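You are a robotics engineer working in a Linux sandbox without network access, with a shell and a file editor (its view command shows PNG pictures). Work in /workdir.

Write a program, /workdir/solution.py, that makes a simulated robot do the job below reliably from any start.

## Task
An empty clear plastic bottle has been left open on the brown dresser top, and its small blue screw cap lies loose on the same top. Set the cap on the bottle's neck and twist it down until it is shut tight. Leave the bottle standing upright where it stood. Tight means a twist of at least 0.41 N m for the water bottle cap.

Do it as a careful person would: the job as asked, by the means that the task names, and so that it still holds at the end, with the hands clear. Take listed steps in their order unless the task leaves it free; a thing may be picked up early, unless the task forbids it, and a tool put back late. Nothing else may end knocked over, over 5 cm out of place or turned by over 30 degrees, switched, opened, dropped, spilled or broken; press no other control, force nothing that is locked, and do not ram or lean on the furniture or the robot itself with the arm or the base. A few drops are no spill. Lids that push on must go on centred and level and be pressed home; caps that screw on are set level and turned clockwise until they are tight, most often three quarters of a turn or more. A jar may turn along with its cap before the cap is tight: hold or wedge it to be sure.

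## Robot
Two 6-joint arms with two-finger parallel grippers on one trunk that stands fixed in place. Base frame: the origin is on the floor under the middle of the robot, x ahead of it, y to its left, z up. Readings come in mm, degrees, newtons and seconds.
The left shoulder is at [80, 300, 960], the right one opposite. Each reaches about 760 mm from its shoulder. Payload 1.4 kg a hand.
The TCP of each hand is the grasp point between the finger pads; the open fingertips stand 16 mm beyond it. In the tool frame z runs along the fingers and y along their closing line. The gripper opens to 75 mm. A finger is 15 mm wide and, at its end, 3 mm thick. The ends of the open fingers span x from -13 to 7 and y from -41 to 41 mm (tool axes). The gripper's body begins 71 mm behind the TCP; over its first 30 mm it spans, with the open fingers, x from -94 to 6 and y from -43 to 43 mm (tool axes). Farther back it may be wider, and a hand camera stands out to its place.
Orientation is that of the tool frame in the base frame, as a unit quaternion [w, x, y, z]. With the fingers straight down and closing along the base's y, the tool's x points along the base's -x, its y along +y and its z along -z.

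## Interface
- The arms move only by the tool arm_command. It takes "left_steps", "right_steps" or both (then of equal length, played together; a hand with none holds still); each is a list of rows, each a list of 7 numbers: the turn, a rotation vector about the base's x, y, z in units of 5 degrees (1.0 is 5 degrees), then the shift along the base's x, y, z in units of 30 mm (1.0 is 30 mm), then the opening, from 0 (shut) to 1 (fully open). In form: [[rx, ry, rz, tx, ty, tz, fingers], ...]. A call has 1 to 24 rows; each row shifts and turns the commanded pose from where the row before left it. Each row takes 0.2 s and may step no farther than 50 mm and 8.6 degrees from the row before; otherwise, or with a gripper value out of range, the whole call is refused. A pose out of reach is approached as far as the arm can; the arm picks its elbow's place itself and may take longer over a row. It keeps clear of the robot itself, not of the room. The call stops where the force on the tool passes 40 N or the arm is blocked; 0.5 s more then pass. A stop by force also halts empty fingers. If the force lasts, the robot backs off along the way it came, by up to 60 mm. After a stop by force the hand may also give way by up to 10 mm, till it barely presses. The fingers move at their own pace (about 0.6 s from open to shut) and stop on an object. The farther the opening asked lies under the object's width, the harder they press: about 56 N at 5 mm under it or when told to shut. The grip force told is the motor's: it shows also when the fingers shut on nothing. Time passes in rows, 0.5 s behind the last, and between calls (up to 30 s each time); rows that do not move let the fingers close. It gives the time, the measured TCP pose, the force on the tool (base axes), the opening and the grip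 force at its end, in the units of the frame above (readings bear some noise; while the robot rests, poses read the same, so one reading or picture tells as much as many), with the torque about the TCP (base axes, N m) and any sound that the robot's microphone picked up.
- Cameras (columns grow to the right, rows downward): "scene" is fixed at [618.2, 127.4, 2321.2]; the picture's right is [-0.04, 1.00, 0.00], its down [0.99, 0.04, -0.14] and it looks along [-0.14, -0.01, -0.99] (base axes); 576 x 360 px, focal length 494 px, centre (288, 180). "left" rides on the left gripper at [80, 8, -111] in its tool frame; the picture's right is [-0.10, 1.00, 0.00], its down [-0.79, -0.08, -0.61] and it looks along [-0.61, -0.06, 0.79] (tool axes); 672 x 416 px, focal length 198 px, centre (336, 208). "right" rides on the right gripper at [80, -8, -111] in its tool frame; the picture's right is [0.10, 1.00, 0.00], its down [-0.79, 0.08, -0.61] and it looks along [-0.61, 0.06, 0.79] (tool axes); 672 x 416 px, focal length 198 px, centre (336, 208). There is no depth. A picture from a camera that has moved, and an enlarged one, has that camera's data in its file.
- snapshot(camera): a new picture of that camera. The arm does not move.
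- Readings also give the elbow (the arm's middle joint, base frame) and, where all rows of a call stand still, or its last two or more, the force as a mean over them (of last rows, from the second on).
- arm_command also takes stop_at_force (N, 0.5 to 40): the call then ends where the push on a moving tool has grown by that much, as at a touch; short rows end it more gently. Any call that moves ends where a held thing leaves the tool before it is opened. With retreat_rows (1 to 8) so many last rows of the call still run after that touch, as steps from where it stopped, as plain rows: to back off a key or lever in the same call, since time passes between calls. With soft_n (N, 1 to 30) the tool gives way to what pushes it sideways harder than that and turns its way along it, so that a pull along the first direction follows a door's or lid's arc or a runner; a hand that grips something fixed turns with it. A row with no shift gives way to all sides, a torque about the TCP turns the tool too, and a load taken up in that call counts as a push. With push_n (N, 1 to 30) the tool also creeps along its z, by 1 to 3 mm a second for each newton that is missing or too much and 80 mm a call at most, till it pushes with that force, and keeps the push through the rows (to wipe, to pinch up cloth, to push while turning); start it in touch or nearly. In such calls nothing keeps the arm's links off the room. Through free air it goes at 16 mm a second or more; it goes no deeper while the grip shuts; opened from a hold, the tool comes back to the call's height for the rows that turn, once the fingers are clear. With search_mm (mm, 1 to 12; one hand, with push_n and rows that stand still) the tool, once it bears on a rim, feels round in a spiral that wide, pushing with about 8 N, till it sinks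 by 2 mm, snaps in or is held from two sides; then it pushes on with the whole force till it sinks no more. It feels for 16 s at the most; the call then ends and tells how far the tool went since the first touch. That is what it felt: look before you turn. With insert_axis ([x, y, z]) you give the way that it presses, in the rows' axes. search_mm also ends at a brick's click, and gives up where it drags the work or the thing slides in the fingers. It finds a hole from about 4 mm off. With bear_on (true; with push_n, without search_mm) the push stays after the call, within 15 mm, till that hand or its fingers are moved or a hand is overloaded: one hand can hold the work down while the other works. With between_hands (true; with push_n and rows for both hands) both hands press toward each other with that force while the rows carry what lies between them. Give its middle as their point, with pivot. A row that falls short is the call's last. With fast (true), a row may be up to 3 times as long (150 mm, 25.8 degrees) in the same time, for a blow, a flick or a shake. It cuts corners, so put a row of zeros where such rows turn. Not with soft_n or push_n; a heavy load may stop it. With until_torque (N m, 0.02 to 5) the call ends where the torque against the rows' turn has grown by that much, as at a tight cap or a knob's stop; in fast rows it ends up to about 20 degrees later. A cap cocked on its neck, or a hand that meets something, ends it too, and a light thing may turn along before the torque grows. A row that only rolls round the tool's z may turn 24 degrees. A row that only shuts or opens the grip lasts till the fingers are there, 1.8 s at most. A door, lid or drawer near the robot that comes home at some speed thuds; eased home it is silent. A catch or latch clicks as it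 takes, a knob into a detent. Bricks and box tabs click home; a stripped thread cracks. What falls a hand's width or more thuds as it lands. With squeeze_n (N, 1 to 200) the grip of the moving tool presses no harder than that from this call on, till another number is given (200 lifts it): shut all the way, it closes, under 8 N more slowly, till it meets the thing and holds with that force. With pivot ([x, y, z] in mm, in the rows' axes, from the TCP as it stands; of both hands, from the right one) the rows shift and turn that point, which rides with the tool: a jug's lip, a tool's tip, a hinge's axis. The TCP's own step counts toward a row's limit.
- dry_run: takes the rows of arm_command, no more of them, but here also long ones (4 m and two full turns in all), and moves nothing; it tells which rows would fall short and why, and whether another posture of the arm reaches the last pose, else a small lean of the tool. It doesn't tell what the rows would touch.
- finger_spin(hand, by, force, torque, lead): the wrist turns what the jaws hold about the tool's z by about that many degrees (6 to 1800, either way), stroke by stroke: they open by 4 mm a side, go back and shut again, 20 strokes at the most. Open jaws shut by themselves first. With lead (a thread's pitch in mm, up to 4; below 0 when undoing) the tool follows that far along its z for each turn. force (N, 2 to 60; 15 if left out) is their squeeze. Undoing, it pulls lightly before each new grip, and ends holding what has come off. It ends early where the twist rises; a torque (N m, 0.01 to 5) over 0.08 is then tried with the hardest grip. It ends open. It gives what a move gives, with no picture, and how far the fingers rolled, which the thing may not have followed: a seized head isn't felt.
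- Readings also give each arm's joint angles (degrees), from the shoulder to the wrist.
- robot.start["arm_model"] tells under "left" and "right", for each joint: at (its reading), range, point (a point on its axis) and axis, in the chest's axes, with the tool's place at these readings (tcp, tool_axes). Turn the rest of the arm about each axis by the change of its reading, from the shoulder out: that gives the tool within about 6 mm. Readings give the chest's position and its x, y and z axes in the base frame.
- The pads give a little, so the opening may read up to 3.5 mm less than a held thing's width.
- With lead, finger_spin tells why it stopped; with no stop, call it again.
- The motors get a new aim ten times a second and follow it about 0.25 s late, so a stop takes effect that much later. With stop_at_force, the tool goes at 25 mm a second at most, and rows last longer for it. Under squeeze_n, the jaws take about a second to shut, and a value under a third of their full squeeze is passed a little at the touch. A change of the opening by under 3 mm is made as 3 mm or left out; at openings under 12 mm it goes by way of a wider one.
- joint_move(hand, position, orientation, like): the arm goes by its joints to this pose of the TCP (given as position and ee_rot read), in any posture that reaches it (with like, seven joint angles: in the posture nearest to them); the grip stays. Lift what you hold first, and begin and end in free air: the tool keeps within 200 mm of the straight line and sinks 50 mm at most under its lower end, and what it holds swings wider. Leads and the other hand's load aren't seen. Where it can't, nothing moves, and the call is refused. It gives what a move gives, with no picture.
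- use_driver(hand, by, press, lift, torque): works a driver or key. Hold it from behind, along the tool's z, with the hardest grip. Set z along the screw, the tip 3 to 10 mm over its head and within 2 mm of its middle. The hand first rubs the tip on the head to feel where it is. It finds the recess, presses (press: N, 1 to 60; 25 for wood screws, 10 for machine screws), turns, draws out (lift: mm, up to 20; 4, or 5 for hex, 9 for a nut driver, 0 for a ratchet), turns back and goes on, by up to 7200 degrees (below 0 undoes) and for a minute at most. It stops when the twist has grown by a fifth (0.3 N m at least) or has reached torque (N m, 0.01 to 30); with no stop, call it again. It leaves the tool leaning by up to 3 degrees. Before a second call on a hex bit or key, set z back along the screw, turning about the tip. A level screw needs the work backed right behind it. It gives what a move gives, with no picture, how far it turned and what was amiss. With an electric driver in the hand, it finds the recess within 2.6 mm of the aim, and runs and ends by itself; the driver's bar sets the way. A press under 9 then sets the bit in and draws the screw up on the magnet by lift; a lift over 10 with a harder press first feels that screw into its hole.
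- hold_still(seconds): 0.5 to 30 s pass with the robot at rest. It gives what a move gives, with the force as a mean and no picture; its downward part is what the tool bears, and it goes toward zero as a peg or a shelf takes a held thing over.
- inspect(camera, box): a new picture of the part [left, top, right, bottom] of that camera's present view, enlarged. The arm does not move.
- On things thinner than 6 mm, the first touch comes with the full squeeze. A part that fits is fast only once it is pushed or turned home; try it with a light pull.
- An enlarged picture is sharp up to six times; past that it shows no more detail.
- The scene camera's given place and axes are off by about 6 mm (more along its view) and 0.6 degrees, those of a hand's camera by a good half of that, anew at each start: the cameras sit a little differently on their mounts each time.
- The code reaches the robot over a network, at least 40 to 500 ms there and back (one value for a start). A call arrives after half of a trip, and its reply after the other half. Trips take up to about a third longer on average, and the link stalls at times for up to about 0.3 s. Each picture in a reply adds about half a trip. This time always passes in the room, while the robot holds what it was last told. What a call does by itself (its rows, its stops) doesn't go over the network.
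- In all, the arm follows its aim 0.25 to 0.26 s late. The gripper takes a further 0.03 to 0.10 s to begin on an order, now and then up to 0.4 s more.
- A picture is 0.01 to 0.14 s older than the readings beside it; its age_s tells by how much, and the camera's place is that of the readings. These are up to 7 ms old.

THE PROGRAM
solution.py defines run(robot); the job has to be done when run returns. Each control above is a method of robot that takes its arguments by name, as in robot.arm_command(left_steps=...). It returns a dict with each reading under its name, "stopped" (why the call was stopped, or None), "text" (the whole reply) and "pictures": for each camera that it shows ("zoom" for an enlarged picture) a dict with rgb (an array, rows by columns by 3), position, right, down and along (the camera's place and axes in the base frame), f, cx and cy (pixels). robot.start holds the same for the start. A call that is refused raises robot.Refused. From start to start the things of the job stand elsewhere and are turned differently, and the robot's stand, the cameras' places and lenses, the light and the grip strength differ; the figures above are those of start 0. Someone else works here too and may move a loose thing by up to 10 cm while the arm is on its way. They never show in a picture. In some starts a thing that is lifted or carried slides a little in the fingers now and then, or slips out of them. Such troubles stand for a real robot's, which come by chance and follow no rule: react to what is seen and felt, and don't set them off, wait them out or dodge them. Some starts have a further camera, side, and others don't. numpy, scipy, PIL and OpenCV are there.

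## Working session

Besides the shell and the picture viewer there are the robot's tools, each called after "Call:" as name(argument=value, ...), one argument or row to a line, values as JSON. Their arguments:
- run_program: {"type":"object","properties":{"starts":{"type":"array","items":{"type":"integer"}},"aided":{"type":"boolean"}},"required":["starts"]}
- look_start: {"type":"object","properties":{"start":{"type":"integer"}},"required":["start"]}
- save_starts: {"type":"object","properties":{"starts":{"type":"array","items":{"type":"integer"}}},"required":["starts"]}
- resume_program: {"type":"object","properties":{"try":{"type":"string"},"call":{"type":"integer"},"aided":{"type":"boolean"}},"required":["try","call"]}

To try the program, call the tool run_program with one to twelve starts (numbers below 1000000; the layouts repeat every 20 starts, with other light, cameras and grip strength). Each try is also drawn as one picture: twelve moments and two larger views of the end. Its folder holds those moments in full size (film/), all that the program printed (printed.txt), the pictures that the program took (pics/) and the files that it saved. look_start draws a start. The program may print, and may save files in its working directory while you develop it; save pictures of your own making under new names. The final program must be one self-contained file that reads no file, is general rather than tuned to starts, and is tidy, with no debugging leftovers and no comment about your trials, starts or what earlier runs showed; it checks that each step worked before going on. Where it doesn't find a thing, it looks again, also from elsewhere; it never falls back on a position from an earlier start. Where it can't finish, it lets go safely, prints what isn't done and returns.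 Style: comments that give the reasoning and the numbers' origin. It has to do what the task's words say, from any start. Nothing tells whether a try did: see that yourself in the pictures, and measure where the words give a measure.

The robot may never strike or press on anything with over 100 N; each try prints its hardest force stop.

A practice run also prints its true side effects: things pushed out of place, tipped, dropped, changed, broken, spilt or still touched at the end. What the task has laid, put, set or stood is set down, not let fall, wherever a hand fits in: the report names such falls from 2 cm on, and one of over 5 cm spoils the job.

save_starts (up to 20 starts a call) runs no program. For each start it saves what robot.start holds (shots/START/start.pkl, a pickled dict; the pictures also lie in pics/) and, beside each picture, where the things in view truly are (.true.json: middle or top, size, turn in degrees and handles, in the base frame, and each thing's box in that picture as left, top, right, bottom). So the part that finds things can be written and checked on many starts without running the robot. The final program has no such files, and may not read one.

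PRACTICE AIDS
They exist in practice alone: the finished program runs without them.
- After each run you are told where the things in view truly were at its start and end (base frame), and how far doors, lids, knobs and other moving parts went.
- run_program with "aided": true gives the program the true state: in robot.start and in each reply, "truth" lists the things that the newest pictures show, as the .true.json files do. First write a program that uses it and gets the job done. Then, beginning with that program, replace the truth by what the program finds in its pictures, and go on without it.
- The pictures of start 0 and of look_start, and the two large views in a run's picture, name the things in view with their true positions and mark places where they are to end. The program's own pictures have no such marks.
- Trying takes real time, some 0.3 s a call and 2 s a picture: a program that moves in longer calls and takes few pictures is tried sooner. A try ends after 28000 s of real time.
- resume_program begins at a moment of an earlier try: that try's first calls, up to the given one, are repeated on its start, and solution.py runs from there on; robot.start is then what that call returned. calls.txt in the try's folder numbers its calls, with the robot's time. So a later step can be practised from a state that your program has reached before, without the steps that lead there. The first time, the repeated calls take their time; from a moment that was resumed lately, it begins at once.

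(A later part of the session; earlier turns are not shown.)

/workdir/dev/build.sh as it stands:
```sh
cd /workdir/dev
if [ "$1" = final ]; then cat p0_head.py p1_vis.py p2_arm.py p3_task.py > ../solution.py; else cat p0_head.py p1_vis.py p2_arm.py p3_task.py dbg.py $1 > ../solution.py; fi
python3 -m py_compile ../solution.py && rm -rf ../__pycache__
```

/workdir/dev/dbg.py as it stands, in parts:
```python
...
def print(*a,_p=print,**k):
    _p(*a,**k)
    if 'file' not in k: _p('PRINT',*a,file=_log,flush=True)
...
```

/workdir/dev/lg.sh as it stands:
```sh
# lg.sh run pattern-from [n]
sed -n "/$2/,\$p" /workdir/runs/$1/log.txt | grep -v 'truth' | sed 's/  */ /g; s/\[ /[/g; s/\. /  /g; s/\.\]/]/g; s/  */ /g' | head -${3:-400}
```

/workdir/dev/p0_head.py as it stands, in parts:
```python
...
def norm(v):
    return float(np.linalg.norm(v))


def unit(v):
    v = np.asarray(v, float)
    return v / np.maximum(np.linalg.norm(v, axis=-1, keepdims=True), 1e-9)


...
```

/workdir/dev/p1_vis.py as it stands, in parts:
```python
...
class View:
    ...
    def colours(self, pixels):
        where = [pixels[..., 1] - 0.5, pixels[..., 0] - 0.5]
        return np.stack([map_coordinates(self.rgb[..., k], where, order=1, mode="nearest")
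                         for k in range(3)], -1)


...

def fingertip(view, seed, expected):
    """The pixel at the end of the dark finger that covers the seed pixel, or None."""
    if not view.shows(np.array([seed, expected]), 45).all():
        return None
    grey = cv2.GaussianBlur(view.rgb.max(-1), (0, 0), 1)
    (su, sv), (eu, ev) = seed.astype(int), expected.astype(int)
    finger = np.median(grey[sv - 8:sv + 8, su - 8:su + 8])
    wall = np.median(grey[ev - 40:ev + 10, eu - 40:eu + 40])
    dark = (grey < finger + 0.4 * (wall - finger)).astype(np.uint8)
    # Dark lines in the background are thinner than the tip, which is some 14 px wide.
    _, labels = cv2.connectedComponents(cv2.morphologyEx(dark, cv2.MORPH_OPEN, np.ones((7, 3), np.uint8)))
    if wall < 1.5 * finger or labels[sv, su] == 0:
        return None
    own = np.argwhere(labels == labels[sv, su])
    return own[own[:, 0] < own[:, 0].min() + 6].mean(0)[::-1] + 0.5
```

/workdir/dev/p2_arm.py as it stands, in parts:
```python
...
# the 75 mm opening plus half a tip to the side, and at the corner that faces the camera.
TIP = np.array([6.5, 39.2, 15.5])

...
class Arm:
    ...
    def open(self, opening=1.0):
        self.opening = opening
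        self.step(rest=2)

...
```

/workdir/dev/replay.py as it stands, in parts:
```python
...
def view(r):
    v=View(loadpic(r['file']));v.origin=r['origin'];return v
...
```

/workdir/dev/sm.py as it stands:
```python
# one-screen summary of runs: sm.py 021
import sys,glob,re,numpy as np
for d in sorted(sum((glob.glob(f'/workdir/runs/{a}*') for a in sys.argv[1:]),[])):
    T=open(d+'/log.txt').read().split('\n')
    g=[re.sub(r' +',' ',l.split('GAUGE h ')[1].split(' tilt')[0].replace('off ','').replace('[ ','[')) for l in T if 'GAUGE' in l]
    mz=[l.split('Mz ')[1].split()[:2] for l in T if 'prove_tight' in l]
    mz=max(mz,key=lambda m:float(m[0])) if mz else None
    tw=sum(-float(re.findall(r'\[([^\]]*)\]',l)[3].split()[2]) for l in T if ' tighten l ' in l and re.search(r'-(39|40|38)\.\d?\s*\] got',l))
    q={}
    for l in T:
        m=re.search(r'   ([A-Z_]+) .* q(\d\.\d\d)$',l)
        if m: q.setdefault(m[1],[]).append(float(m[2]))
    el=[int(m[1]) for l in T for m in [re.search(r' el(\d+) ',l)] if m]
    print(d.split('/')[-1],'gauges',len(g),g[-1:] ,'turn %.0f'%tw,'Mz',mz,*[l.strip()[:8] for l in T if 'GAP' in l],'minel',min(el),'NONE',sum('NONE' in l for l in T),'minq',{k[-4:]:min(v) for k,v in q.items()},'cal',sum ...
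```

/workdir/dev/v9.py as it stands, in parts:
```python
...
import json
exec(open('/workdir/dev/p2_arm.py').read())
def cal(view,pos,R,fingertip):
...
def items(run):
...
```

```bash
cd /workdir/dev && cat > v10.py <<'E'
from v9 import *
def tip2(view, root, expected):
    along = unit(root - expected)
    aside = along[::-1] * [-1, 1]
    grid = expected + np.mgrid[-55:56, -55:56].reshape(2, -1).T
    def brightness(*places):
        return np.array([view.colours(grid + a * along + s * aside).sum(-1) for a, s in places])
    inside = np.median(brightness((0,0),(2, 0), (4,0),(8,0)),0)
    inside = np.maximum(inside, brightness((14, 0), (26, 0)).mean(0))
    around = np.array([brightness(*[(a+k*da,s+k*ds) for k in (0,2,4)]).mean(0) for a,s,da,ds in ((-6,0,-1,0),(4,13,0,1),(4,-13,0,-1))])
    contrast = np.log(around.min(0) / inside)
    best = grid[np.argmax(contrast)]
    if contrast.max() < 0.3: return None
    peak=(contrast>0.7*contrast.max())&(np.linalg.norm(grid-best,axis=1)<10)
    tip2.c.append(contrast.max())
    return grid[peak].mean(0)
for run in sorted(glob.glob('/workdir/runs/02*')):
    for n,x,v,pos,R in items(run):
        tip2.c=[]
        t,e,k=cal(v,pos,R,fingertip);t2,e2,k2=cal(v,pos,R,tip2);print(run[14:],n,e.round(1) if e is not None and norm(e)<20 else None,e2 if e2 is None else e2.round(1),'%.2f'%(norm(k2) if k2 is not None else -1),np.round(tip2.c,2))
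E
python3 v10.py
```

```text
020_start0 left [ 0.3 -0.4  2.5] [ 0.8 -0.2  1.3] 0.12 [1.33 1.54]
020_start0 right None [ 4.2 -1.4 -4.6] 0.29 [1.49 1.14]
020_start0 right None [ 4.2 -1.4 -4.6] 0.30 [1.16 0.98]
020_start0 right [ 3.5 -1.3 -3.4] [ 4.1 -1.5 -4.1] 0.07 [1.02 0.72]
020_start1 left [-8.2  2.1  6.3] [-7.6  2.2  4.9] 0.15 [1.28 1.4 ]
020_start1 right [-3.5 -1.3  0.7] [-3.  -1.4 -0.6] 0.38 [1.35 1.41]
020_start10 left [ 0.  -1.9  8.5] [ 0.7 -1.8  7.2] 0.03 [1.92 1.92]
020_start10 right [-4.9 -1.1  6.2] [-4.3 -1.3  4.9] 0.31 [1.32 1.39]
020_start11 left [-0.6  0.5  2. ] [-0.   0.7  0.8] 0.28 [1.17 1.29]
020_start11 right [-0.6 -3.2  2.6] [ 0.1 -3.4  1.1] 0.47 [1.5  1.41]
020_start13 left [1.9 2.4 0.5] [ 2.5  2.5 -0.9] 0.28 [1.45 1.62]
020_start13 right [ 3.7 -2.8  2.1] [ 4.3 -2.9  0.9] 0.39 [1.45 1.35]
020_start6 left [-1.1 -1.  -1. ] [-0.5 -0.9 -2.2] 0.56 [1.31 1.49]
020_start6 right [ 3.7 -0.9 -4.3] [ 4.3 -1.1 -5.6] 0.24 [1.46 1.44]
021_start10 left [ 0.  -1.9  8.5] [ 0.7 -1.8  7.2] 0.00 [1.91 1.95]
021_start10 right [-4.8 -1.1  6.2] [-4.2 -1.3  4.9] 0.29 [1.34 1.39]
021_start11 left [-0.6  0.5  2. ] [-0.   0.7  0.7] 0.25 [1.18 1.3 ]
021_start11 right [-0.6 -3.2  2.6] [ 0.1 -3.4  1.2] 0.47 [1.48 1.41]
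021_start13 left [1.9 2.4 0.5] [ 2.6  2.5 -0.9] 0.27 [1.45 1.63]
021_start13 right [ 3.7 -2.8  2.1] [ 4.3 -2.9  0.9] 0.38 [1.47 1.33]
021_start14 left [ 5.1 -2.4 -2. ] [ 5.8 -2.3 -3.3] 0.19 [1.21 1.59]
021_start14 right [-1.3  0.5  3.3] [-0.8  0.3  2.1] 0.61 [1.43 1.4 ]
021_start19 left [ 3.7  1.4 -4.9] [ 4.2  1.5 -6. ] 0.36 [1.36 1.55]
021_start19 right [0.1 1.9 2.1] [0.8 1.7 0.8] 0.15 [1.38 1.37]
022_start14 left [ 5.1 -2.4 -2. ] [ 5.8 -2.3 -3.3] 0.19 [1.23 1.58]
022_start14 right [-1.3  0.4  3.2] [-0.8  0.3  2.1] 0.64 [1.43 1.41]
022_start2 left [ 4.2 -0.4 -2. ] [ 4.8 -0.3 -3.2] 0.20 [1.45 1.65]
022_start2 right [ 5.3  1.1 -2.7] [ 5.9  1.  -3.8] 0.40 [1.56 1.43]
022_start3 left [-4.5 -0.1  5.5] [-3.9  0.1  4.2] 0.37 [1.45 1.63]
022_start3 right None [ 0.3 -0.4  2.2] 0.11 [1.42 1.27]
022_start3 right None [ 0.3 -0.5  2.2] 0.09 [1.14 0.97]
022_start3 right [-0.6 -0.2  2.7] [ 0.  -0.5  2.4] 0.24 [1.09 0.72]
022_start4 left [ 3.2  2.  -1.6] [ 3.8  2.2 -2.7] 0.24 [1.23 1.61]
022_start4 right [ 3.3  2.5 -1.3] [ 4.   2.4 -2.3] 0.05 [1.21 1.17]
022_start4 right [ 3.4  2.6 -1.4] [ 3.8  2.5 -2.1] 0.09 [0.96 1.01]
022_start4 right None [ 3.6  2.6 -1.8] 0.01 [0.74 1.02]
022_start5 left None [ 4.2  3.5 -4.5] 0.45 [1.12 1.39]
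022_start5 left [ 3.6  3.3 -3.4] [ 4.1  3.6 -4.1] 0.28 [0.6  1.05]
022_start5 left [ 3.5  3.3 -3.2] [ 3.4  3.  -3.1] 0.42 [0.94 0.86]
022_start5 right [ 0.4 -1.4 -2.7] [ 1.1 -1.6 -4.1] 0.44 [1.02 1.19]
022_start5 right [ 0.3 -1.3 -2.5] [ 1.3 -1.7 -4.5] 0.40 [0.65 1.19]
022_start5 right [ 0.3 -1.3 -2.5] [ 0.9 -1.5 -3.8] 0.42 [0.88 1.25]
022_start7 left None [ 6.   1.  -7.7] 0.32 [1.14 1.28]
022_start7 left [ 5.4  0.8 -6.6] [ 6.   1.  -7.8] 0.19 [0.73 1.13]
022_start7 right [ 3.8 -1.4 -2.5] [ 4.4 -1.6 -3.8] 0.12 [1.43 1.45]
```

```bash
cd /workdir/dev && python3 - <<'E'
s=open('p1_vis.py').read()
a=s.index('def fingertip(')
s=s[:a]+'''def fingertip(view, root, expected):
    """The pixel at the end of the finger that points from the root pixel to the expected one.
    It is where a dark wedge has a brighter background before it and on both sides."""
    along = unit(root - expected)
    aside = along[::-1] * [-1, 1]
    grid = expected + np.mgrid[-55:56, -55:56].reshape(2, -1).T

    def brightness(*places):
        return np.mean([view.colours(grid + a * along + s * aside).sum(-1) + 1 for a, s in places], 0)

    # In pixels of the enlargement, where the 3 mm tip is some 14 wide.
    wedge = np.maximum(brightness((0, 0), (2, 0), (4, 0), (8, 0)), brightness((14, 0), (26, 0)))
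    background = np.min([brightness((-6, 0), (-8, 0), (-10, 0)), brightness((4, 13), (4, 15), (4, 17)),
                         brightness((4, -13), (4, -15), (4, -17))], 0)
    contrast = np.log(background / wedge)
    if contrast.max() < 0.3:
        return None
    near_best = np.linalg.norm(grid - grid[np.argmax(contrast)], axis=1) < 10
    return grid[near_best & (contrast > 0.7 * contrast.max())].mean(0)
'''
open('p1_vis.py','w').write(s)
s=open('p2_arm.py').read()
s=s.replace("TIP = np.array([6.5, 39.2, 15.5])","TIP = np.array([6.5, 39.0, 16.0])")
open('p2_arm.py','w').write(s)
E
python3 v9.py | cut -d' ' -f1,2,7- | head -14; sh build.sh; for r in ../runs/02[12]*; do echo $r $(grep 'INHAND bottle' $r/log.txt | sed 's/.*bottle \[//; s/\].*//' | awk '{printf "%s/%s ",$1,$3}'); done
```

```text
022_start14 left [ 5.48 -2.33 -1.8 ] [-0.04 -0.   -0.02]
022_start14 right [-0.99  0.37  3.31] [ 0.43 -0.    0.25]
022_start2 left [ 4.42 -0.33 -1.84] [ 0.17 -0.    0.1 ]
022_start2 right [ 5.69  0.97 -2.66] [ 0.37 -0.    0.23]
022_start3 left [-4.09  0.    5.43] [ 0.38 -0.    0.21]
022_start3 right [ 0.02 -0.39  3.58] [-0.11 -0.   -0.06]
022_start3 right [ 0.06 -0.41  3.46] [-0.1  -0.   -0.06]
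022_start3 right [-0.31 -0.49  3.67] [ 0.31 -0.    0.18]
022_start4 left [ 3.52  2.14 -1.36] [-0.19 -0.   -0.12]
022_start4 right [ 3.74  2.46 -1.12] [ 0.06 -0.    0.04]
022_start4 right [ 3.54  2.49 -0.77] [-0.05 -0.   -0.03]
022_start4 right [ 3.31  2.65 -0.56] [ 0.04 -0.    0.02]
022_start5 left [ 3.97  3.41 -3.12] [-0.29 -0.   -0.17]
022_start5 left [ 3.78  3.48 -2.74] [-0.32 -0.   -0.19]
../runs/021_start10 -0.3/-4.8 -0.1/-4.6 -0.4/-4.8 -0.3/-4.9 -0.1/-5.6 -1./-5.6 -0.3/-6.4 -0.3/-6. -0.8/-6.1 -0.5/-5.8 -0.5/-6.1
../runs/021_start11 4.9/-6.1 4.4/-6.2 4.8/-5.9 4.7/-6.4 4.9/-3.9 4.6/-5.2 4.7/-5.1 4.7/-5.1 4.3/-5.1 7.1/-5.1 5.6/-4.6 4.8/-5.
../runs/021_start13 -0.4/-3.2 -0./-2.9 -0.5/-2.8 -0.7/-3.2 -0.4/-1.8 -1.4/-2.2 -1.3/-2.7 -0.8/-2.3 -1.4/-2.5 -1.1/-2.8 -1.6/-2.7
../runs/021_start14 1.2/-6.9 1.5/-6.9 1.6/-6.8 1.3/-7.3 1./-6.9 1.4/-6.7 1.1/-7. 1.1/-6.9 1.1/-6.9 1.4/-6.6 1.2/-6.9 1.2/-7.1 3.1/-7.3 1.7/-7.2 1./-6.9
../runs/021_start19 -0.9/-4.6 -0.7/-4.3 -0.9/-4. -1./-4.9 -0.2/-6. -0.9/-6.1 -1./-6.8 -0.9/-6.6 -0.9/-6.8 -1./-6.4 -0.9/-6.3
../runs/022_start14 1.5/-5.7 0.6/-6.2 1.5/-5.7 1.2/-5.8 2./-4.6 1.7/-5.1 2./-5.3 1.7/-5.5 1.5/-5.3 1.8/-5.2 2.3/-5.1 1.9/-5.3
../runs/022_start2 3.4/-3.6 3.1/-4. 3.6/-9. 3.1/-9. 3.5/-7.4 3.6/-8.1 3.4/-7.6 3.2/-8.9 3.4/-12. 3.4/-12. 3.5/-12.4
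../runs/022_start3 -0.8/-4.7 -1.3/-4.7 -1.2/-4.3 -1./-4.3 0./-4.1 -1./-5. -0.8/-4.9 -1.2/-4.7 -1./-5.3 -1./-4.8 -0.9/-4.8
../runs/022_start4 -1.5/-5.8 -1.6/-5.7 -1.5/-5.4 -1.8/-5.9 -1./-5.5 -1.5/-5.7 -1.6/-5.9 -2.3/-6.5 -2.2/-5.9 -1.6/-6.1 -1.6/-6.3
../runs/022_start5 -2.2/-4.6 -1.9/-4.4 -2.3/-4.1 -1.9/-5. -1.9/-4.4 -2.3/-4.3 -2.3/-4.8 -2.3/-5.2 -2./-4.8 -2.2/-5. -2.5/-5.
../runs/022_start7 2.9/-3.8 3./-4.1 2.9/-8.1 3.2/-8.6 3./-7.8 2.7/-8.3 2.7/-8.4 3.1/-8.3 4.1/-12.8 4.5/-12.9 5.1/-13.4
```

Call:
run_program(
  starts=[28,29,32,35,36,38],
)

```text
start 28: the program ran to its end; ended at 162 s after 138 calls; force stops 0; side effects: none; picture: runs/023_start28/film.png
truly, at the start (base frame, mm): water bottle middle [624.0, -68.0, 1033.0], turned -20.0 degrees; walnut middle [587.0, -267.0, 938.0], turned 110.0 degrees; walnut middle [604.0, -297.0, 942.0], turned 42.0 degrees; walnut middle [607.0, -226.0, 939.0], turned 123.0 degrees; nut bowl middle [636.0, -260.0, 940.0], turned -180.0 degrees; walnut middle [643.0, -264.0, 941.0], turned 25.0 degrees; walnut middle [645.0, -226.0, 941.0], turned -21.0 degrees; walnut middle [655.0, -295.0, 939.0], turned 60.0 degrees; walnut middle [677.0, -244.0, 942.0], turned -129.0 degrees; water bottle cap middle [670.0, 220.0, 930.0], turned -180.0 degrees; pomegranate middle [672.0, -459.0, 957.0], turned -175.0 degrees; pomegranate middle [618.0, -522.0, 953.0], turned 114.0 degrees; pomegranate bowl middle [656.0, -530.0, 948.0], turned -180.0 degrees; dresser top drawer middle [713.0, 170.0, 785.0], slid to 0.0 (shut 0.0, open 300.0); pomegranate middle [642.0, -613.0, 963.0], turned -76.0 degrees; sideboard left door middle [570.0, -248.0, 515.0], turned to 0.0 degrees (shut 0.0, open 95.0)
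truly, at the end (base frame, mm): water bottle middle [629.0, -67.0, 1034.0], turned -23.0 degrees; water bottle cap middle [629.0, -67.0, 1141.0], turned -127.0 degrees; walnut middle [607.0, -226.0, 939.0], turned 123.0 degrees; walnut middle [645.0, -226.0, 941.0], turned -21.0 degrees; walnut middle [587.0, -267.0, 938.0], turned 110.0 degrees; nut bowl middle [636.0, -260.0, 940.0], turned -180.0 degrees; walnut middle [643.0, -264.0, 941.0], turned 25.0 degrees; walnut middle [604.0, -297.0, 942.0], turned 42.0 degrees; walnut middle [677.0, -244.0, 942.0], turned -129.0 degrees; walnut middle [655.0, -295.0, 939.0], turned 60.0 degrees; rock sugar tin lid middle [825.0, -100.0, 1025.0], turned to -0.0 degrees (shut 0.0, open 115.0); melon seeds tin lid middle [825.0, -210.0, 1025.0], turned to -0.0 degrees (shut 0.0, open 115.0); rock sugar tin middle [826.0, -100.0, 972.0], turned -90.0 degrees; nougat tin lid middle [825.0, 10.0, 1025.0], turned to -0.0 degrees (shut 0.0, open 115.0); melon seeds tin middle [826.0, -210.0, 972.0], turned -90.0 degrees; nougat tin middle [826.0, 10.0, 972.0], turned -90.0 degrees
truly, parts that move: dresser top drawer slides from 0 (shut) to 300 (open) mm: 0 at the start, 0 to 0 on the way, 0 at the end; sideboard left door turns from 0 (shut) to 95 (open) degrees: 0 at the start, 0 to 0 on the way, 0 at the end; store light switch turns from -7 (shut) to 7 (open) degrees: 7 at the start, 7 to 7 on the way, 7 at the end; rock sugar tin lid turns from 0 (shut) to 115 (open) degrees: -0 at the start, -0 to -0 on the way, -0 at the end; melon seeds tin lid turns from 0 (shut) to 115 (open) degrees: -0 at the start, -0 to -0 on the way, -0 at the end; nougat tin lid turns from 0 (shut) to 115 (open) degrees: -0 at the start, -0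 to -0 on the way, -0 at the end; mulberries tin lid turns from 0 (shut) to 115 (open) degrees: -0 at the start, -0 to -0 on the way, -0 at the end; dresser third drawer slides from 0 (shut) to 300 (open) mm: 0 at the start, 0 to 0 on the way, 0 at the end
Done: the cap is tight and the bottle stands where it stood.

start 29: the program ran to its end; ended at 141 s after 132 calls; force stops 0; side effects: none; picture: runs/023_start29/film.png
truly, at the start (base frame, mm): water bottle middle [566.0, 29.0, 1033.0], turned 175.0 degrees; water bottle cap middle [620.0, 270.0, 930.0], turned -180.0 degrees; walnut middle [641.0, -258.0, 938.0], turned 110.0 degrees; walnut middle [658.0, -288.0, 942.0], turned 42.0 degrees; walnut middle [661.0, -217.0, 939.0], turned 123.0 degrees; dresser top drawer middle [663.0, 220.0, 785.0], slid to 0.0 (shut 0.0, open 300.0); nut bowl middle [690.0, -251.0, 940.0], turned -180.0 degrees; walnut middle [697.0, -255.0, 941.0], turned 25.0 degrees; walnut middle [699.0, -217.0, 941.0], turned -21.0 degrees; walnut middle [709.0, -286.0, 939.0], turned 60.0 degrees; walnut middle [731.0, -235.0, 942.0], turned -129.0 degrees; pomegranate middle [672.0, -513.0, 953.0], turned 114.0 degrees; pomegranate middle [726.0, -450.0, 957.0], turned -175.0 degrees; pomegranate bowl middle [710.0, -521.0, 948.0], turned -180.0 degrees; sideboard left door middle [520.0, -198.0, 515.0], turned to 0.0 degrees (shut 0.0, open 95.0); dresser third drawer middle [663.0, 220.0, 592.0], slid to 0.0 (shut 0.0, open 300.0)
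truly, at the end (base frame, mm): water bottle middle [571.0, 32.0, 1034.0], turned 171.0 degrees; water bottle cap middle [571.0, 32.0, 1141.0], turned -124.0 degrees; walnut middle [661.0, -217.0, 939.0], turned 123.0 degrees; walnut middle [641.0, -258.0, 938.0], turned 110.0 degrees; walnut middle [699.0, -217.0, 941.0], turned -21.0 degrees; nut bowl middle [690.0, -251.0, 940.0], turned -180.0 degrees; walnut middle [658.0, -288.0, 942.0], turned 42.0 degrees; walnut middle [697.0, -255.0, 941.0], turned 25.0 degrees; walnut middle [731.0, -235.0, 942.0], turned -129.0 degrees; walnut middle [709.0, -286.0, 939.0], turned 60.0 degrees; store light switch middle [570.0, 636.0, 1250.0], turned to 7.0 degrees (shut -7.0, open 7.0); nougat tin lid middle [879.0, 19.0, 1025.0], turned to -0.0 degrees (shut 0.0, open 115.0); rock sugar tin lid middle [879.0, -91.0, 1025.0], turned to -0.0 degrees (shut 0.0, open 115.0); nougat tin middle [880.0, 19.0, 972.0], turned -90.0 degrees; rock sugar tin middle [880.0, -91.0, 972.0], turned -90.0 degrees; dresser top drawer middle [663.0, 220.0, 785.0], slid to 0.0 (shut 0.0, open 300.0)
truly, parts that move: dresser top drawer slides from 0 (shut) to 300 (open) mm: 0 at the start, 0 to 0 on the way, 0 at the end; sideboard left door turns from 0 (shut) to 95 (open) degrees: 0 at the start, 0 to 0 on the way, 0 at the end; dresser third drawer slides from 0 (shut) to 300 (open) mm: 0 at the start, 0 to 0 on the way, 0 at the end; store light switch turns from -7 (shut) to 7 (open) degrees: 7 at the start, 7 to 7 on the way, 7 at the end; rock sugar tin lid turns from 0 (shut) to 115 (open) degrees: -0 at the start, -0 to -0 on the way, -0 at the end; nougat tin lid turns from 0 (shut) to 115 (open) degrees: -0 at the start, -0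 to -0 on the way, -0 at the end; mulberries tin lid turns from 0 (shut) to 115 (open) degrees: -0 at the start, -0 to -0 on the way, -0 at the end; raisins tin lid turns from 0 (shut) to 115 (open) degrees: -0 at the start, -0 to -0 on the way, -0 at the end
Done: the cap is tight and the bottle stands where it stood.

start 32: the program ran to its end; ended at 165 s after 136 calls; force stops 0; side effects: none; picture: runs/023_start32/film.png
truly, at the start (base frame, mm): water bottle middle [598.0, -68.0, 1033.0], turned -34.0 degrees; walnut middle [562.0, -267.0, 938.0], turned 110.0 degrees; walnut middle [579.0, -297.0, 942.0], turned 42.0 degrees; walnut middle [582.0, -226.0, 939.0], turned 123.0 degrees; nut bowl middle [611.0, -260.0, 940.0], turned -180.0 degrees; walnut middle [618.0, -264.0, 941.0], turned 25.0 degrees; walnut middle [630.0, -295.0, 939.0], turned 60.0 degrees; walnut middle [620.0, -226.0, 941.0], turned -21.0 degrees; water bottle cap middle [620.0, 220.0, 930.0], turned -180.0 degrees; walnut middle [652.0, -244.0, 942.0], turned -129.0 degrees; dresser top drawer middle [663.0, 170.0, 785.0], slid to 0.0 (shut 0.0, open 300.0); pomegranate bowl middle [631.0, -530.0, 948.0], turned -180.0 degrees; sideboard left door middle [520.0, -248.0, 515.0], turned to 0.0 degrees (shut 0.0, open 95.0); pistachios tin middle [801.0, 340.0, 972.0], turned -90.0 degrees; raisins tin middle [801.0, 230.0, 972.0], turned -90.0 degrees; dresser third drawer middle [663.0, 170.0, 592.0], slid to 0.0 (shut 0.0, open 300.0)
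truly, at the end (base frame, mm): water bottle middle [601.0, -64.0, 1034.0], turned -34.0 degrees; water bottle cap middle [601.0, -64.0, 1141.0], turned -124.0 degrees; walnut middle [582.0, -226.0, 939.0], turned 123.0 degrees; walnut middle [620.0, -226.0, 941.0], turned -21.0 degrees; walnut middle [562.0, -267.0, 938.0], turned 110.0 degrees; nut bowl middle [611.0, -260.0, 940.0], turned -180.0 degrees; walnut middle [618.0, -264.0, 941.0], turned 25.0 degrees; walnut middle [579.0, -297.0, 942.0], turned 42.0 degrees; walnut middle [652.0, -244.0, 942.0], turned -129.0 degrees; walnut middle [630.0, -295.0, 939.0], turned 60.0 degrees; rock sugar tin lid middle [800.0, -100.0, 1025.0], turned to -0.0 degrees (shut 0.0, open 115.0); melon seeds tin lid middle [800.0, -210.0, 1025.0], turned to -0.0 degrees (shut 0.0, open 115.0); rock sugar tin middle [801.0, -100.0, 972.0], turned -90.0 degrees; nougat tin lid middle [800.0, 10.0, 1025.0], turned to -0.0 degrees (shut 0.0, open 115.0); melon seeds tin middle [801.0, -210.0, 972.0], turned -90.0 degrees; nougat tin middle [801.0, 10.0, 972.0], turned -90.0 degrees
truly, parts that move: dresser top drawer slides from 0 (shut) to 300 (open) mm: 0 at the start, 0 to 0 on the way, 0 at the end; sideboard left door turns from 0 (shut) to 95 (open) degrees: 0 at the start, 0 to 0 on the way, 0 at the end; dresser third drawer slides from 0 (shut) to 300 (open) mm: 0 at the start, 0 to 0 on the way, 0 at the end; store light switch turns from -7 (shut) to 7 (open) degrees: 7 at the start, 7 to 7 on the way, 7 at the end; melon seeds tin lid turns from 0 (shut) to 115 (open) degrees: -0 at the start, -0 to -0 on the way, -0 at the end; rock sugar tin lid turns from 0 (shut) to 115 (open) degrees: -0 at the start, -0 to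 -0 on the way, -0 at the end; nougat tin lid turns from 0 (shut) to 115 (open) degrees: -0 at the start, -0 to -0 on the way, -0 at the end; mulberries tin lid turns from 0 (shut) to 115 (open) degrees: -0 at the start, -0 to -0 on the way, -0 at the end
Done: the cap is tight and the bottle stands where it stood.

start 35: the program ran to its end; ended at 154 s after 136 calls; force stops 0; side effects: none; picture: runs/023_start35/film.png
truly, at the start (base frame, mm): water bottle middle [631.0, 86.0, 1033.0], turned -38.0 degrees; water bottle cap middle [670.0, 270.0, 930.0], turned -180.0 degrees; walnut middle [691.0, -246.0, 938.0], turned 110.0 degrees; walnut middle [708.0, -276.0, 942.0], turned 42.0 degrees; walnut middle [711.0, -205.0, 939.0], turned 123.0 degrees; dresser top drawer middle [713.0, 220.0, 785.0], slid to 0.0 (shut 0.0, open 300.0); nut bowl middle [740.0, -239.0, 940.0], turned -180.0 degrees; walnut middle [747.0, -243.0, 941.0], turned 25.0 degrees; walnut middle [759.0, -274.0, 939.0], turned 60.0 degrees; walnut middle [749.0, -205.0, 941.0], turned -21.0 degrees; pomegranate middle [722.0, -501.0, 953.0], turned 114.0 degrees; walnut middle [781.0, -223.0, 942.0], turned -129.0 degrees; pomegranate middle [776.0, -438.0, 957.0], turned -175.0 degrees; pomegranate bowl middle [760.0, -509.0, 948.0], turned -180.0 degrees; sideboard left door middle [570.0, -198.0, 515.0], turned to 0.0 degrees (shut 0.0, open 95.0); dresser third drawer middle [713.0, 220.0, 592.0], slid to 0.0 (shut 0.0, open 300.0)
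truly, at the end (base frame, mm): water bottle middle [628.0, 83.0, 1034.0], turned -44.0 degrees; water bottle cap middle [627.0, 83.0, 1141.0], turned -114.0 degrees; walnut middle [711.0, -205.0, 939.0], turned 123.0 degrees; walnut middle [691.0, -246.0, 938.0], turned 110.0 degrees; walnut middle [749.0, -205.0, 941.0], turned -21.0 degrees; nut bowl middle [740.0, -239.0, 940.0], turned -180.0 degrees; walnut middle [747.0, -243.0, 941.0], turned 25.0 degrees; walnut middle [708.0, -276.0, 942.0], turned 42.0 degrees; walnut middle [781.0, -223.0, 942.0], turned -129.0 degrees; walnut middle [759.0, -274.0, 939.0], turned 60.0 degrees; nougat tin lid middle [929.0, 31.0, 1025.0], turned to -0.0 degrees (shut 0.0, open 115.0); rock sugar tin lid middle [929.0, -79.0, 1025.0], turned to -0.0 degrees (shut 0.0, open 115.0); dresser top drawer middle [713.0, 220.0, 785.0], slid to 0.0 (shut 0.0, open 300.0); nougat tin middle [930.0, 31.0, 972.0], turned -90.0 degrees; mulberries tin lid middle [929.0, 141.0, 1025.0], turned to -0.0 degrees (shut 0.0, open 115.0); rock sugar tin middle [930.0, -79.0, 972.0], turned -90.0 degrees
truly, parts that move: dresser top drawer slides from 0 (shut) to 300 (open) mm: 0 at the start, 0 to 0 on the way, 0 at the end; sideboard left door turns from 0 (shut) to 95 (open) degrees: 0 at the start, 0 to 0 on the way, 0 at the end; dresser third drawer slides from 0 (shut) to 300 (open) mm: 0 at the start, 0 to 0 on the way, 0 at the end; store light switch turns from -7 (shut) to 7 (open) degrees: 7 at the start, 7 to 7 on the way, 7 at the end; nougat tin lid turns from 0 (shut) to 115 (open) degrees: -0 at the start, -0 to -0 on the way, -0 at the end; rock sugar tin lid turns from 0 (shut) to 115 (open) degrees: -0 at the start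, -0 to -0 on the way, -0 at the end; mulberries tin lid turns from 0 (shut) to 115 (open) degrees: -0 at the start, -0 to -0 on the way, -0 at the end; raisins tin lid turns from 0 (shut) to 115 (open) degrees: -0 at the start, -0 to -0 on the way, -0 at the end
Done: the cap is tight and the bottle stands where it stood.

start 36: the program ran to its end; ended at 181 s after 144 calls; force stops 0; side effects: none; picture: runs/023_start36/film.png
truly, at the start (base frame, mm): water bottle middle [583.0, -36.0, 1033.0], turned 167.0 degrees; water bottle cap middle [670.0, 220.0, 930.0], turned -180.0 degrees; walnut middle [708.0, -372.0, 942.0], turned 42.0 degrees; nut bowl middle [740.0, -335.0, 940.0], turned -180.0 degrees; dresser top drawer middle [713.0, 170.0, 785.0], slid to 0.0 (shut 0.0, open 300.0); sideboard left door middle [570.0, -248.0, 515.0], turned to 0.0 degrees (shut 0.0, open 95.0); dresser third drawer middle [713.0, 170.0, 592.0], slid to 0.0 (shut 0.0, open 300.0); pomegranate middle [776.0, -534.0, 957.0], turned -175.0 degrees; pomegranate middle [722.0, -597.0, 953.0], turned 114.0 degrees
truly, at the end (base frame, mm): water bottle middle [578.0, -35.0, 1034.0], turned 165.0 degrees; water bottle cap middle [578.0, -34.0, 1141.0], turned -122.0 degrees; walnut middle [711.0, -301.0, 939.0], turned 123.0 degrees; walnut middle [691.0, -342.0, 938.0], turned 110.0 degrees; walnut middle [749.0, -301.0, 941.0], turned -21.0 degrees; walnut middle [708.0, -372.0, 942.0], turned 42.0 degrees; nut bowl middle [740.0, -335.0, 940.0], turned -180.0 degrees; walnut middle [747.0, -339.0, 941.0], turned 25.0 degrees; store light switch middle [620.0, 586.0, 1250.0], turned to 7.0 degrees (shut -7.0, open 7.0); walnut middle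 [781.0, -319.0, 942.0], turned -129.0 degrees; walnut middle [759.0, -370.0, 939.0], turned 60.0 degrees
truly, parts that move: dresser top drawer slides from 0 (shut) to 300 (open) mm: 0 at the start, 0 to 0 on the way, 0 at the end; sideboard left door turns from 0 (shut) to 95 (open) degrees: 0 at the start, 0 to 0 on the way, 0 at the end; dresser third drawer slides from 0 (shut) to 300 (open) mm: 0 at the start, 0 to 0 on the way, 0 at the end; store light switch turns from -7 (shut) to 7 (open) degrees: 7 at the start, 7 to 7 on the way, 7 at the end; nougat tin lid turns from 0 (shut) to 115 (open) degrees: -0 at the start, -0 to -0 on the way, -0 at the end; rock sugar tin lid turns from 0 (shut) to 115 (open) degrees: -0 at the start, -0 to -0 on the way, -0 at the end; mulberries tin lid turns from 0 (shut) to 115 (open) degrees: -0 at the start, -0 to -0 on the way, -0 at the end; pistachios tin lid turns from 0 (shut) to 115 (open) degrees: -0 at the start, -0 to -0 on the way, -0 at the end
Done: the cap is tight and the bottle stands where it stood.

start 38: the program ran to its end; ended at 179 s after 134 calls; force stops 0; side effects: none; picture: runs/023_start38/film.png
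truly, at the start (base frame, mm): water bottle middle [606.0, 73.0, 1033.0], turned 7.0 degrees; water bottle cap middle [670.0, 220.0, 930.0], turned -180.0 degrees; walnut middle [691.0, -315.0, 938.0], turned 110.0 degrees; walnut middle [708.0, -345.0, 942.0], turned 42.0 degrees; walnut middle [711.0, -274.0, 939.0], turned 123.0 degrees; nut bowl middle [740.0, -308.0, 940.0], turned -180.0 degrees; walnut middle [747.0, -312.0, 941.0], turned 25.0 degrees; walnut middle [749.0, -274.0, 941.0], turned -21.0 degrees; dresser top drawer middle [713.0, 170.0, 785.0], slid to 0.0 (shut 0.0, open 300.0); walnut middle [759.0, -343.0, 939.0], turned 60.0 degrees; walnut middle [781.0, -292.0, 942.0], turned -129.0 degrees; sideboard left door middle [570.0, -248.0, 515.0], turned to 0.0 degrees (shut 0.0, open 95.0); pomegranate middle [722.0, -570.0, 953.0], turned 114.0 degrees; pomegranate middle [776.0, -507.0, 957.0], turned -175.0 degrees
truly, at the end (base frame, mm): water bottle middle [611.0, 76.0, 1034.0], turned 18.0 degrees; water bottle cap middle [611.0, 76.0, 1141.0], turned -111.0 degrees; walnut middle [711.0, -274.0, 939.0], turned 123.0 degrees; walnut middle [749.0, -274.0, 941.0], turned -21.0 degrees; dresser top drawer middle [713.0, 170.0, 785.0], slid to 0.0 (shut 0.0, open 300.0); store light switch middle [620.0, 586.0, 1250.0], turned to 7.0 degrees (shut -7.0, open 7.0); walnut middle [691.0, -315.0, 938.0], turned 110.0 degrees; nut bowl middle [740.0, -308.0, 940.0], turned -180.0 degrees; walnut middle [747.0, -312.0, 941.0], turned 25.0 degrees; nougat tin lid middle [929.0, -38.0, 1025.0], turned to -0.0 degrees (shut 0.0, open 115.0); mulberries tin lid middle [929.0, 72.0, 1025.0], turned to -0.0 degrees (shut 0.0, open 115.0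); walnut middle [708.0, -345.0, 942.0], turned 42.0 degrees; walnut middle [781.0, -292.0, 942.0], turned -129.0 degrees; nougat tin middle [930.0, -38.0, 972.0], turned -90.0 degrees; mulberries tin middle [930.0, 72.0, 972.0], turned -90.0 degrees
truly, parts that move: dresser top drawer slides from 0 (shut) to 300 (open) mm: 0 at the start, 0 to 0 on the way, 0 at the end; sideboard left door turns from 0 (shut) to 95 (open) degrees: 0 at the start, 0 to 0 on the way, 0 at the end; store light switch turns from -7 (shut) to 7 (open) degrees: 7 at the start, 7 to 7 on the way, 7 at the end; nougat tin lid turns from 0 (shut) to 115 (open) degrees: -0 at the start, -0 to -0 on the way, -0 at the end; mulberries tin lid turns from 0 (shut) to 115 (open) degrees: -0 at the start, -0 to -0 on the way, -0 at the end; rock sugar tin lid turns from 0 (shut) to 115 (open) degrees: -0 at the start, -0 to -0 on the way, -0 at the end; raisins tin lid turns from 0 (shut) to 115 (open) degrees: -0 at the start, -0 to -0 on the way, -0 at the end; pistachios tin lid turns from 0 (shut) to 115 (open) degrees: -0 at the start, -0 to -0 on the way, -0 at the end
Done: the cap is tight and the bottle stands where it stood.
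```

```bash
cd /workdir/dev; python3 sm.py 023; for r in ../runs/023* ../runs/022_start2 ../runs/022_start7; do echo $r $(grep 'INHAND bottle' $r/log.txt | sed 's/.*bottle \[//; s/\].*//' | awk '{printf "%s/%s ",$1,$3}'); echo '   cap' $(grep 'INHAND cap' $r/log.txt | sed 's/.*cap //'); done; sh lg.sh 022_start7 'return_bottle' 60 | cut -c1-170
```

```text
023_start28 gauges 10 ['-10.5 [-0.6 0.2]'] turn 261 Mz ['0.68', '-0.54'] GAP 4.10 minel 50 NONE 0 minq {'TTLE': 0.77, 'FREE': 0.87, 'HELD': 0.83, 'RING': 0.99, 'BOVE': 0.88} cal 2
023_start29 gauges 10 ['-9.8 [-0.4 0.4]'] turn 267 Mz ['0.77', '-0.62'] GAP 4.20 minel 48 NONE 0 minq {'TTLE': 0.79, 'FREE': 0.95, 'HELD': 0.94, 'RING': 0.97, 'BOVE': 0.89} cal 2
023_start32 gauges 11 ['-9.8 [-0.5 0.3]'] turn 262 Mz ['0.68', '-0.61'] GAP 4.00 minel 51 NONE 0 minq {'TTLE': 0.82, 'FREE': 0.95, 'HELD': 0.94, 'RING': 0.99, 'BOVE': 0.9} cal 2
023_start35 gauges 9 ['-9.3 [-0.1 0.5]'] turn 249 Mz ['0.81', '-0.71'] GAP 4.10 minel 39 NONE 2 minq {'TTLE': 0.76, 'FREE': 0.92, 'HELD': 0.93, 'RING': 1.0, 'BOVE': 0.83} cal 2
023_start36 gauges 11 ['-9.8 [-0.3 0.3]'] turn 260 Mz ['0.67', '-0.57'] GAP 4.10 minel 46 NONE 0 minq {'TTLE': 0.78, 'FREE': 0.93, 'HELD': 0.93, 'RING': 1.0, 'BOVE': 0.92} cal 2
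023_start38 gauges 12 ['-10.1 [-0.1 -0.2]'] turn 259 Mz ['0.71', '-0.63'] GAP 4.30 minel 44 NONE 0 minq {'TTLE': 0.75, 'FREE': 0.92, 'HELD': 0.86, 'RING': 1.0, 'BOVE': 0.88} cal 2
../runs/023_start28 -1.3/-5.3 -2.1/-5.5 -1.3/-5.2 -1.3/-5.8 -1.7/-5.2 -2.7/-6.1 -2.9/-6.1 -3./-5.8 -2.6/-5.4 -2.9/-6. -2.7/-5.6
   cap [ 3.7 -0.1 9.3] [-43.6 0.1 -37.2] [ 3.7 -0.1 8.6] [-42.9 0.2 -37.9] [ 4.6 -0. 9.3] [-44.1 0.3 -36.6]
../runs/023_start29 1.2/-5.1 1.4/-5.2 1./-5.4 1.2/-5.2 1.2/-6.6 1./-6.9 0.8/-6.8 0.9/-6.8 0.8/-7.1 0.8/-7.2 0.7/-7.
   cap [ 6. 0. 10.5] [-33.9 0.1 -46.2] [ 6. -0.2 10.3] [-33.9 -0.2 -46.2] [ 6.3 0.2 10.6] [-34. -0. -46.1]
../runs/023_start32 2.3/-5.3 2.5/-5.4 2.3/-4.8 2.3/-5. 1.6/-4.4 1.8/-5.6 1.8/-5.7 1.3/-5.8 1.6/-6.1 2./-5.9 1.5/-5.8
   cap [ 3.6 -0.2 10.4] [-33.6 0.1 -46.4] [ 3.3 -0.4 10.1] [-33.5 -0.1 -46.5] [ 4. -0.1 10.2] [-33.5 -0. -46.5]
../runs/023_start35 -4./-3.7 -4./-3.9 -1.3/-4.1 2.2/-3.5 2.9/-2.1 2.9/-2.1 1.7/-3.3 1.7/-3.5 5.1/-3.4 10.9/-2.6 11.7/-2.9 10.6/-3.3
   cap [ 9.6 -0.4 9.2] [-40.4 -0.3 -40.6] [ 9.1 -0.1 9.4] [-40.3 -0.2 -40.7] [ 9.4 -0.1 9.5] [-40.3 -0.1 -40.7]
../runs/023_start36 1.8/-5. 1.8/-7.1 3.2/-8.6 2./-9.4 3./-6.3 2.5/-7.4 2.9/-7.9 2.2/-7.7 2.7/-8. 2.7/-7.8 4.4/-8.2
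   cap [9.7 0.1 9. ] [-40.1 0.2 -41. ] [9.9 0.3 9.6] [-40.1 -0.1 -40.9] [9.9 0.5 9.1] [-39.9 -0.1 -41.1]
../runs/023_start38 2.9/-5.4 3.3/-5.1 -0.1/-10.8 0.1/-11.1 0.1/-11.4 1./-14.4 0.9/-14.9 -0.3/-22.5 -1.1/-25.4 -0.2/-25.7 -1.5/-26.2
   cap [ 7.8 -0. 7.8] [-40.3 -0.3 -40.8] [7.9 0.2 7.4] [-39.6 -0.3 -41.4] [10. -0.3 8.8] [-42.1 1.1 -38.9]
../runs/022_start2 3.4/-3.6 3.1/-4. 3.6/-9. 3.1/-9. 3.5/-7.4 3.6/-8.1 3.4/-7.6 3.2/-8.9 3.4/-12. 3.4/-12. 3.5/-12.4
   cap [ 2.4 -0.2 10.7] [-33.2 0. -46.7] [ 3.4 0. 10.3] [-33.5 -0. -46.5] [ 3.1 -0.2 10.2] [-33.5 -0. -46.5]
../runs/022_start7 2.9/-3.8 3./-4.1 2.9/-8.1 3.2/-8.6 3./-7.8 2.7/-8.3 2.7/-8.4 3.1/-8.3 4.1/-12.8 4.5/-12.9 5.1/-13.4
   cap [7.9 0. 9.5] [-34.6 0. -45.7] [7.3 0.1 9.5] [-34.2 -0.1 -45.9] [ 7.8 -0. 9.9] [-34.6 0.1 -45.7]
```

```bash
cd /workdir/dev && grep -E ' r cmd|INHAND bottle|NONE' ../runs/023_start38/log.txt | sed 's/  */ /g; s/\[ /[/g; s/\. /  /g; s/\.\]/]/g; s/  */ /g; s/Mz.*//' | sed -n '10,60p' | cut -c1-165; echo; grep -E 'INHAND bottle|NONE' ../runs/023_start35/log.txt | sed 's/  */ /g'
```

```text
 INHAND bottle [2.9 0.5 -5.4] [-57 0.3 -5.9] sq0.080
#22 t31 present_bottle/take_bottle r cmd [-12 -12.1 54.5] [0 0 0] got [-9.8 -8.2 32.9] [-1.2 1.7 -0.1] p [595 72 1092] w53.7 F [-1 -0 -2] el74 
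#23 t33 present_bottle/take_bottle r cmd [-2.2 -3.9 21.6] [1.2 -1.7 0.1] got [-2.6 -3.2 21.3] [1.1 -1.5 0.2] p [593 68 1113] w53.7 F [6 4 1] el74 
 INHAND bottle [3.3 0.3 -5.1] [-57 0.2 -5.9] sq0.077
#25 t36 present_bottle/carry_bottle r cmd [-198.8 -24.8 1.7] [-2.3 -0.4 10.3] got [-198.2 -22.1 18.2] [-1.2 -1.5 10.8] p [395 46 1131] w53.0 F [4 2 1] el116 
#26 t39 present_bottle/carry_bottle r cmd [-5.8 37.5 -296.5] [-1.2 1 3.2] got [-6.1 31.5 -297.2] [-1.6 1.1 2.5] p [388 78 834] w52.8 F [-2 -2 5] el135 
 INHAND bottle [-0.1 1 -10.8] [-57.1 -0.2 -5 ] sq0.074
#28 t41 present_bottle/carry_bottle r cmd [-1.9 130.6 -3.2] [0.9 -0.9 8.5] got [-4.5 128.7 0.1] [1.9 -1.3 8.4] p [384 207 834] w52.8 F [-3 -3 2] el108 
 INHAND bottle [0.1 0.7 -11.1] [-57.1 -0.4 -5.1] sq0.079
 INHAND bottle [0.1 1.1 -11.4] [-55.9 -0.4 -12.5] sq0.074
#103 t138 tighten/straighten_bottle r cmd [0 0 0] [5.6 -4.1 -0.2] got [7 -3.7 0.1] [6 -1.8 -3.4] p [391 203 834] w51.5 F [-1 -2 3] el108 
 INHAND bottle [1 0.7 -14.4] [-57 0.1 -6.1] sq0.076
 INHAND bottle [0.9 1 -14.9] [-57 -0 -6.2] sq0.080
#114 t152 carry_bottle r cmd [5.1 -112.9 -3 ] [-7.5 4 -5 ] got [-0.2 -112.3 -14.4] [-8.2 4 -3.5] p [391 91 820] w51.2 F [1 3 -6] el131 
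#115 t156 carry_bottle r cmd [10.3 -40.6 291.4] [0.4 -0.6 -4.4] got [9.8 -39 290.1] [0 -0.8 -4.2] p [401 52 1110] w50.4 F [-1 1 -5] el116 
 INHAND bottle [-0.3 1 -22.5] [-57.2 0.1 -3.3] sq0.077
#117 t159 r cmd [218.9 34.5 -5.1] [4.9 -1.9 -10.6] got [216 36.3 7.9] [5.3 -3.1 -10.4] p [617 88 1118] w50.3 F [-12 -7 -4] el65 
#118 t160 r cmd [2.9 -1.8 -13 ] [-0.3 1.3 -0.2] got [5.3 -2.9 -8.9] [0.1 1 -0.4] p [622 85 1109] w50.3 F [1 0 2] el65 
 INHAND bottle [-1.1 0.8 -25.4] [-57.3 0.1 -1.6] sq0.075
#120 t163 r cmd [-0.1 4.3 -36.3] [0.6 -1 0.2] got [2.6 2.1 -34.3] [0.4 -0.7 -0 ] p [624 87 1075] w50.3 F [4 2 3] el71 
 INHAND bottle [-0.2 1.5 -25.7] [-57.3 0 -1.5] sq0.077
#122 t164 r cmd [-2 2.2 -13 ] [0.2 -0.5 0.2] got [-1.7 2.1 -14.5] [0.3 -0.3 0.1] p [623 89 1060] w50.3 F [1 -0 2] el73 
#123 t166 r cmd [0 0.1 -3 ] [0 0 0] got [0.5 0.7 -3 ] [0.1 -0.1 0.1] p [623 90 1057] w50.3 F [2 0 2] el74 
#124 t167 r cmd [0 0.1 -3 ] [0 0 0] got [-0.5 0.1 -2 ] [0 -0.1 -0 ] p [623 90 1055] w50.3 F [4 2 3] el74 
#125 t168 r cmd [0 0.1 -3 ] [0 0 0] got [0.2 -0.5 0.5] [0.4 -0.7 -0.2] p [623 90 1056] w50.3 F [2 1 2] el75 
#126 t169 r cmd [0 0.1 -3 ] [0 0 0] got [0.1 0.2 -0.2] [0.1 -0.1 0.1] p [623 90 1056] w50.3 F [-0 -1 2] el75 
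#127 t170 r cmd [0 0.1 -3 ] [0 0 0] got [0.4 0.4 0.1] [0.2 -0.4 0.1] p [624 90 1056] w50.3 F [-0 1 3] el75 
 INHAND bottle [-1.5 0.8 -26.2] [-57.3 0.1 -2.3] sq0.082
#129 t172 r cmd [0 0 0] [0 0 0] got [0.1 -0.5 -4.2] [-0.3 0.3 0 ] p [624 90 1051] w75.0 F [-0 -0 2] el75 
#131 t175 r cmd [-44.4 -26.5 14.5] [0 0 0] got [-42.5 -24.5 -6.3] [-1.1 1.9 0.2] p [581 65 1045] w75.0 F [6 4 -0] el92 
#132 t176 r cmd [-1.9 -2 20.8] [1.1 -1.9 -0.2] got [-0.8 -2.1 17.1] [0.8 -1.6 -0.4] p [580 63 1062] w75.0 F [5 4 -2] el92 
#133 t178 r cmd [-74.7 -52.5 26.3] [0 0 0] got [-74.9 -52.6 36.1] [0.5 -0.8 -0.1] p [505 10 1098] w75.0 F [3 2 0] el114 

 INHAND bottle [-4. -0.1 -3.7] [-56.9 0.3 -6.5] sq0.096
 INHAND bottle [-4. -0.1 -3.9] [-56.9 0.3 -6.5] sq0.096
 INHAND bottle [-1.3 0.1 -4.1] [-56.9 0.3 -6.5] sq0.083
 INHAND bottle [ 2.2 0.1 -3.5] [-56.3 0.2 -10.6] sq0.089
 INHAND bottle [ 2.9 0.2 -2.1] [-54.1 -0.2 -18.9] sq0.084
#103 BOTTLE NONE guess [414.1 245. 716.2]
#104 BOTTLE NONE guess [414.1 245. 716.2]
 INHAND bottle [ 2.9 0.2 -2.1] [-54.1 -0.2 -18.9] sq0.084
 INHAND bottle [ 1.7 0.5 -3.3] [-56.9 0.3 -7.1] sq0.081
 INHAND bottle [ 1.7 0.3 -3.5] [-56.9 0.2 -7.2] sq0.084
 INHAND bottle [ 5.1 0.5 -3.4] [-56.4 0.3 -10.2] sq0.085
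 INHAND bottle [10.9 0.3 -2.6] [-55. 0.3 -16. ] sq0.086
 INHAND bottle [11.7 0.1 -2.9] [-55.1 0.3 -15.8] sq0.084
 INHAND bottle [10.6 -0. -3.3] [-55.4 0.3 -14.6] sq0.084
```

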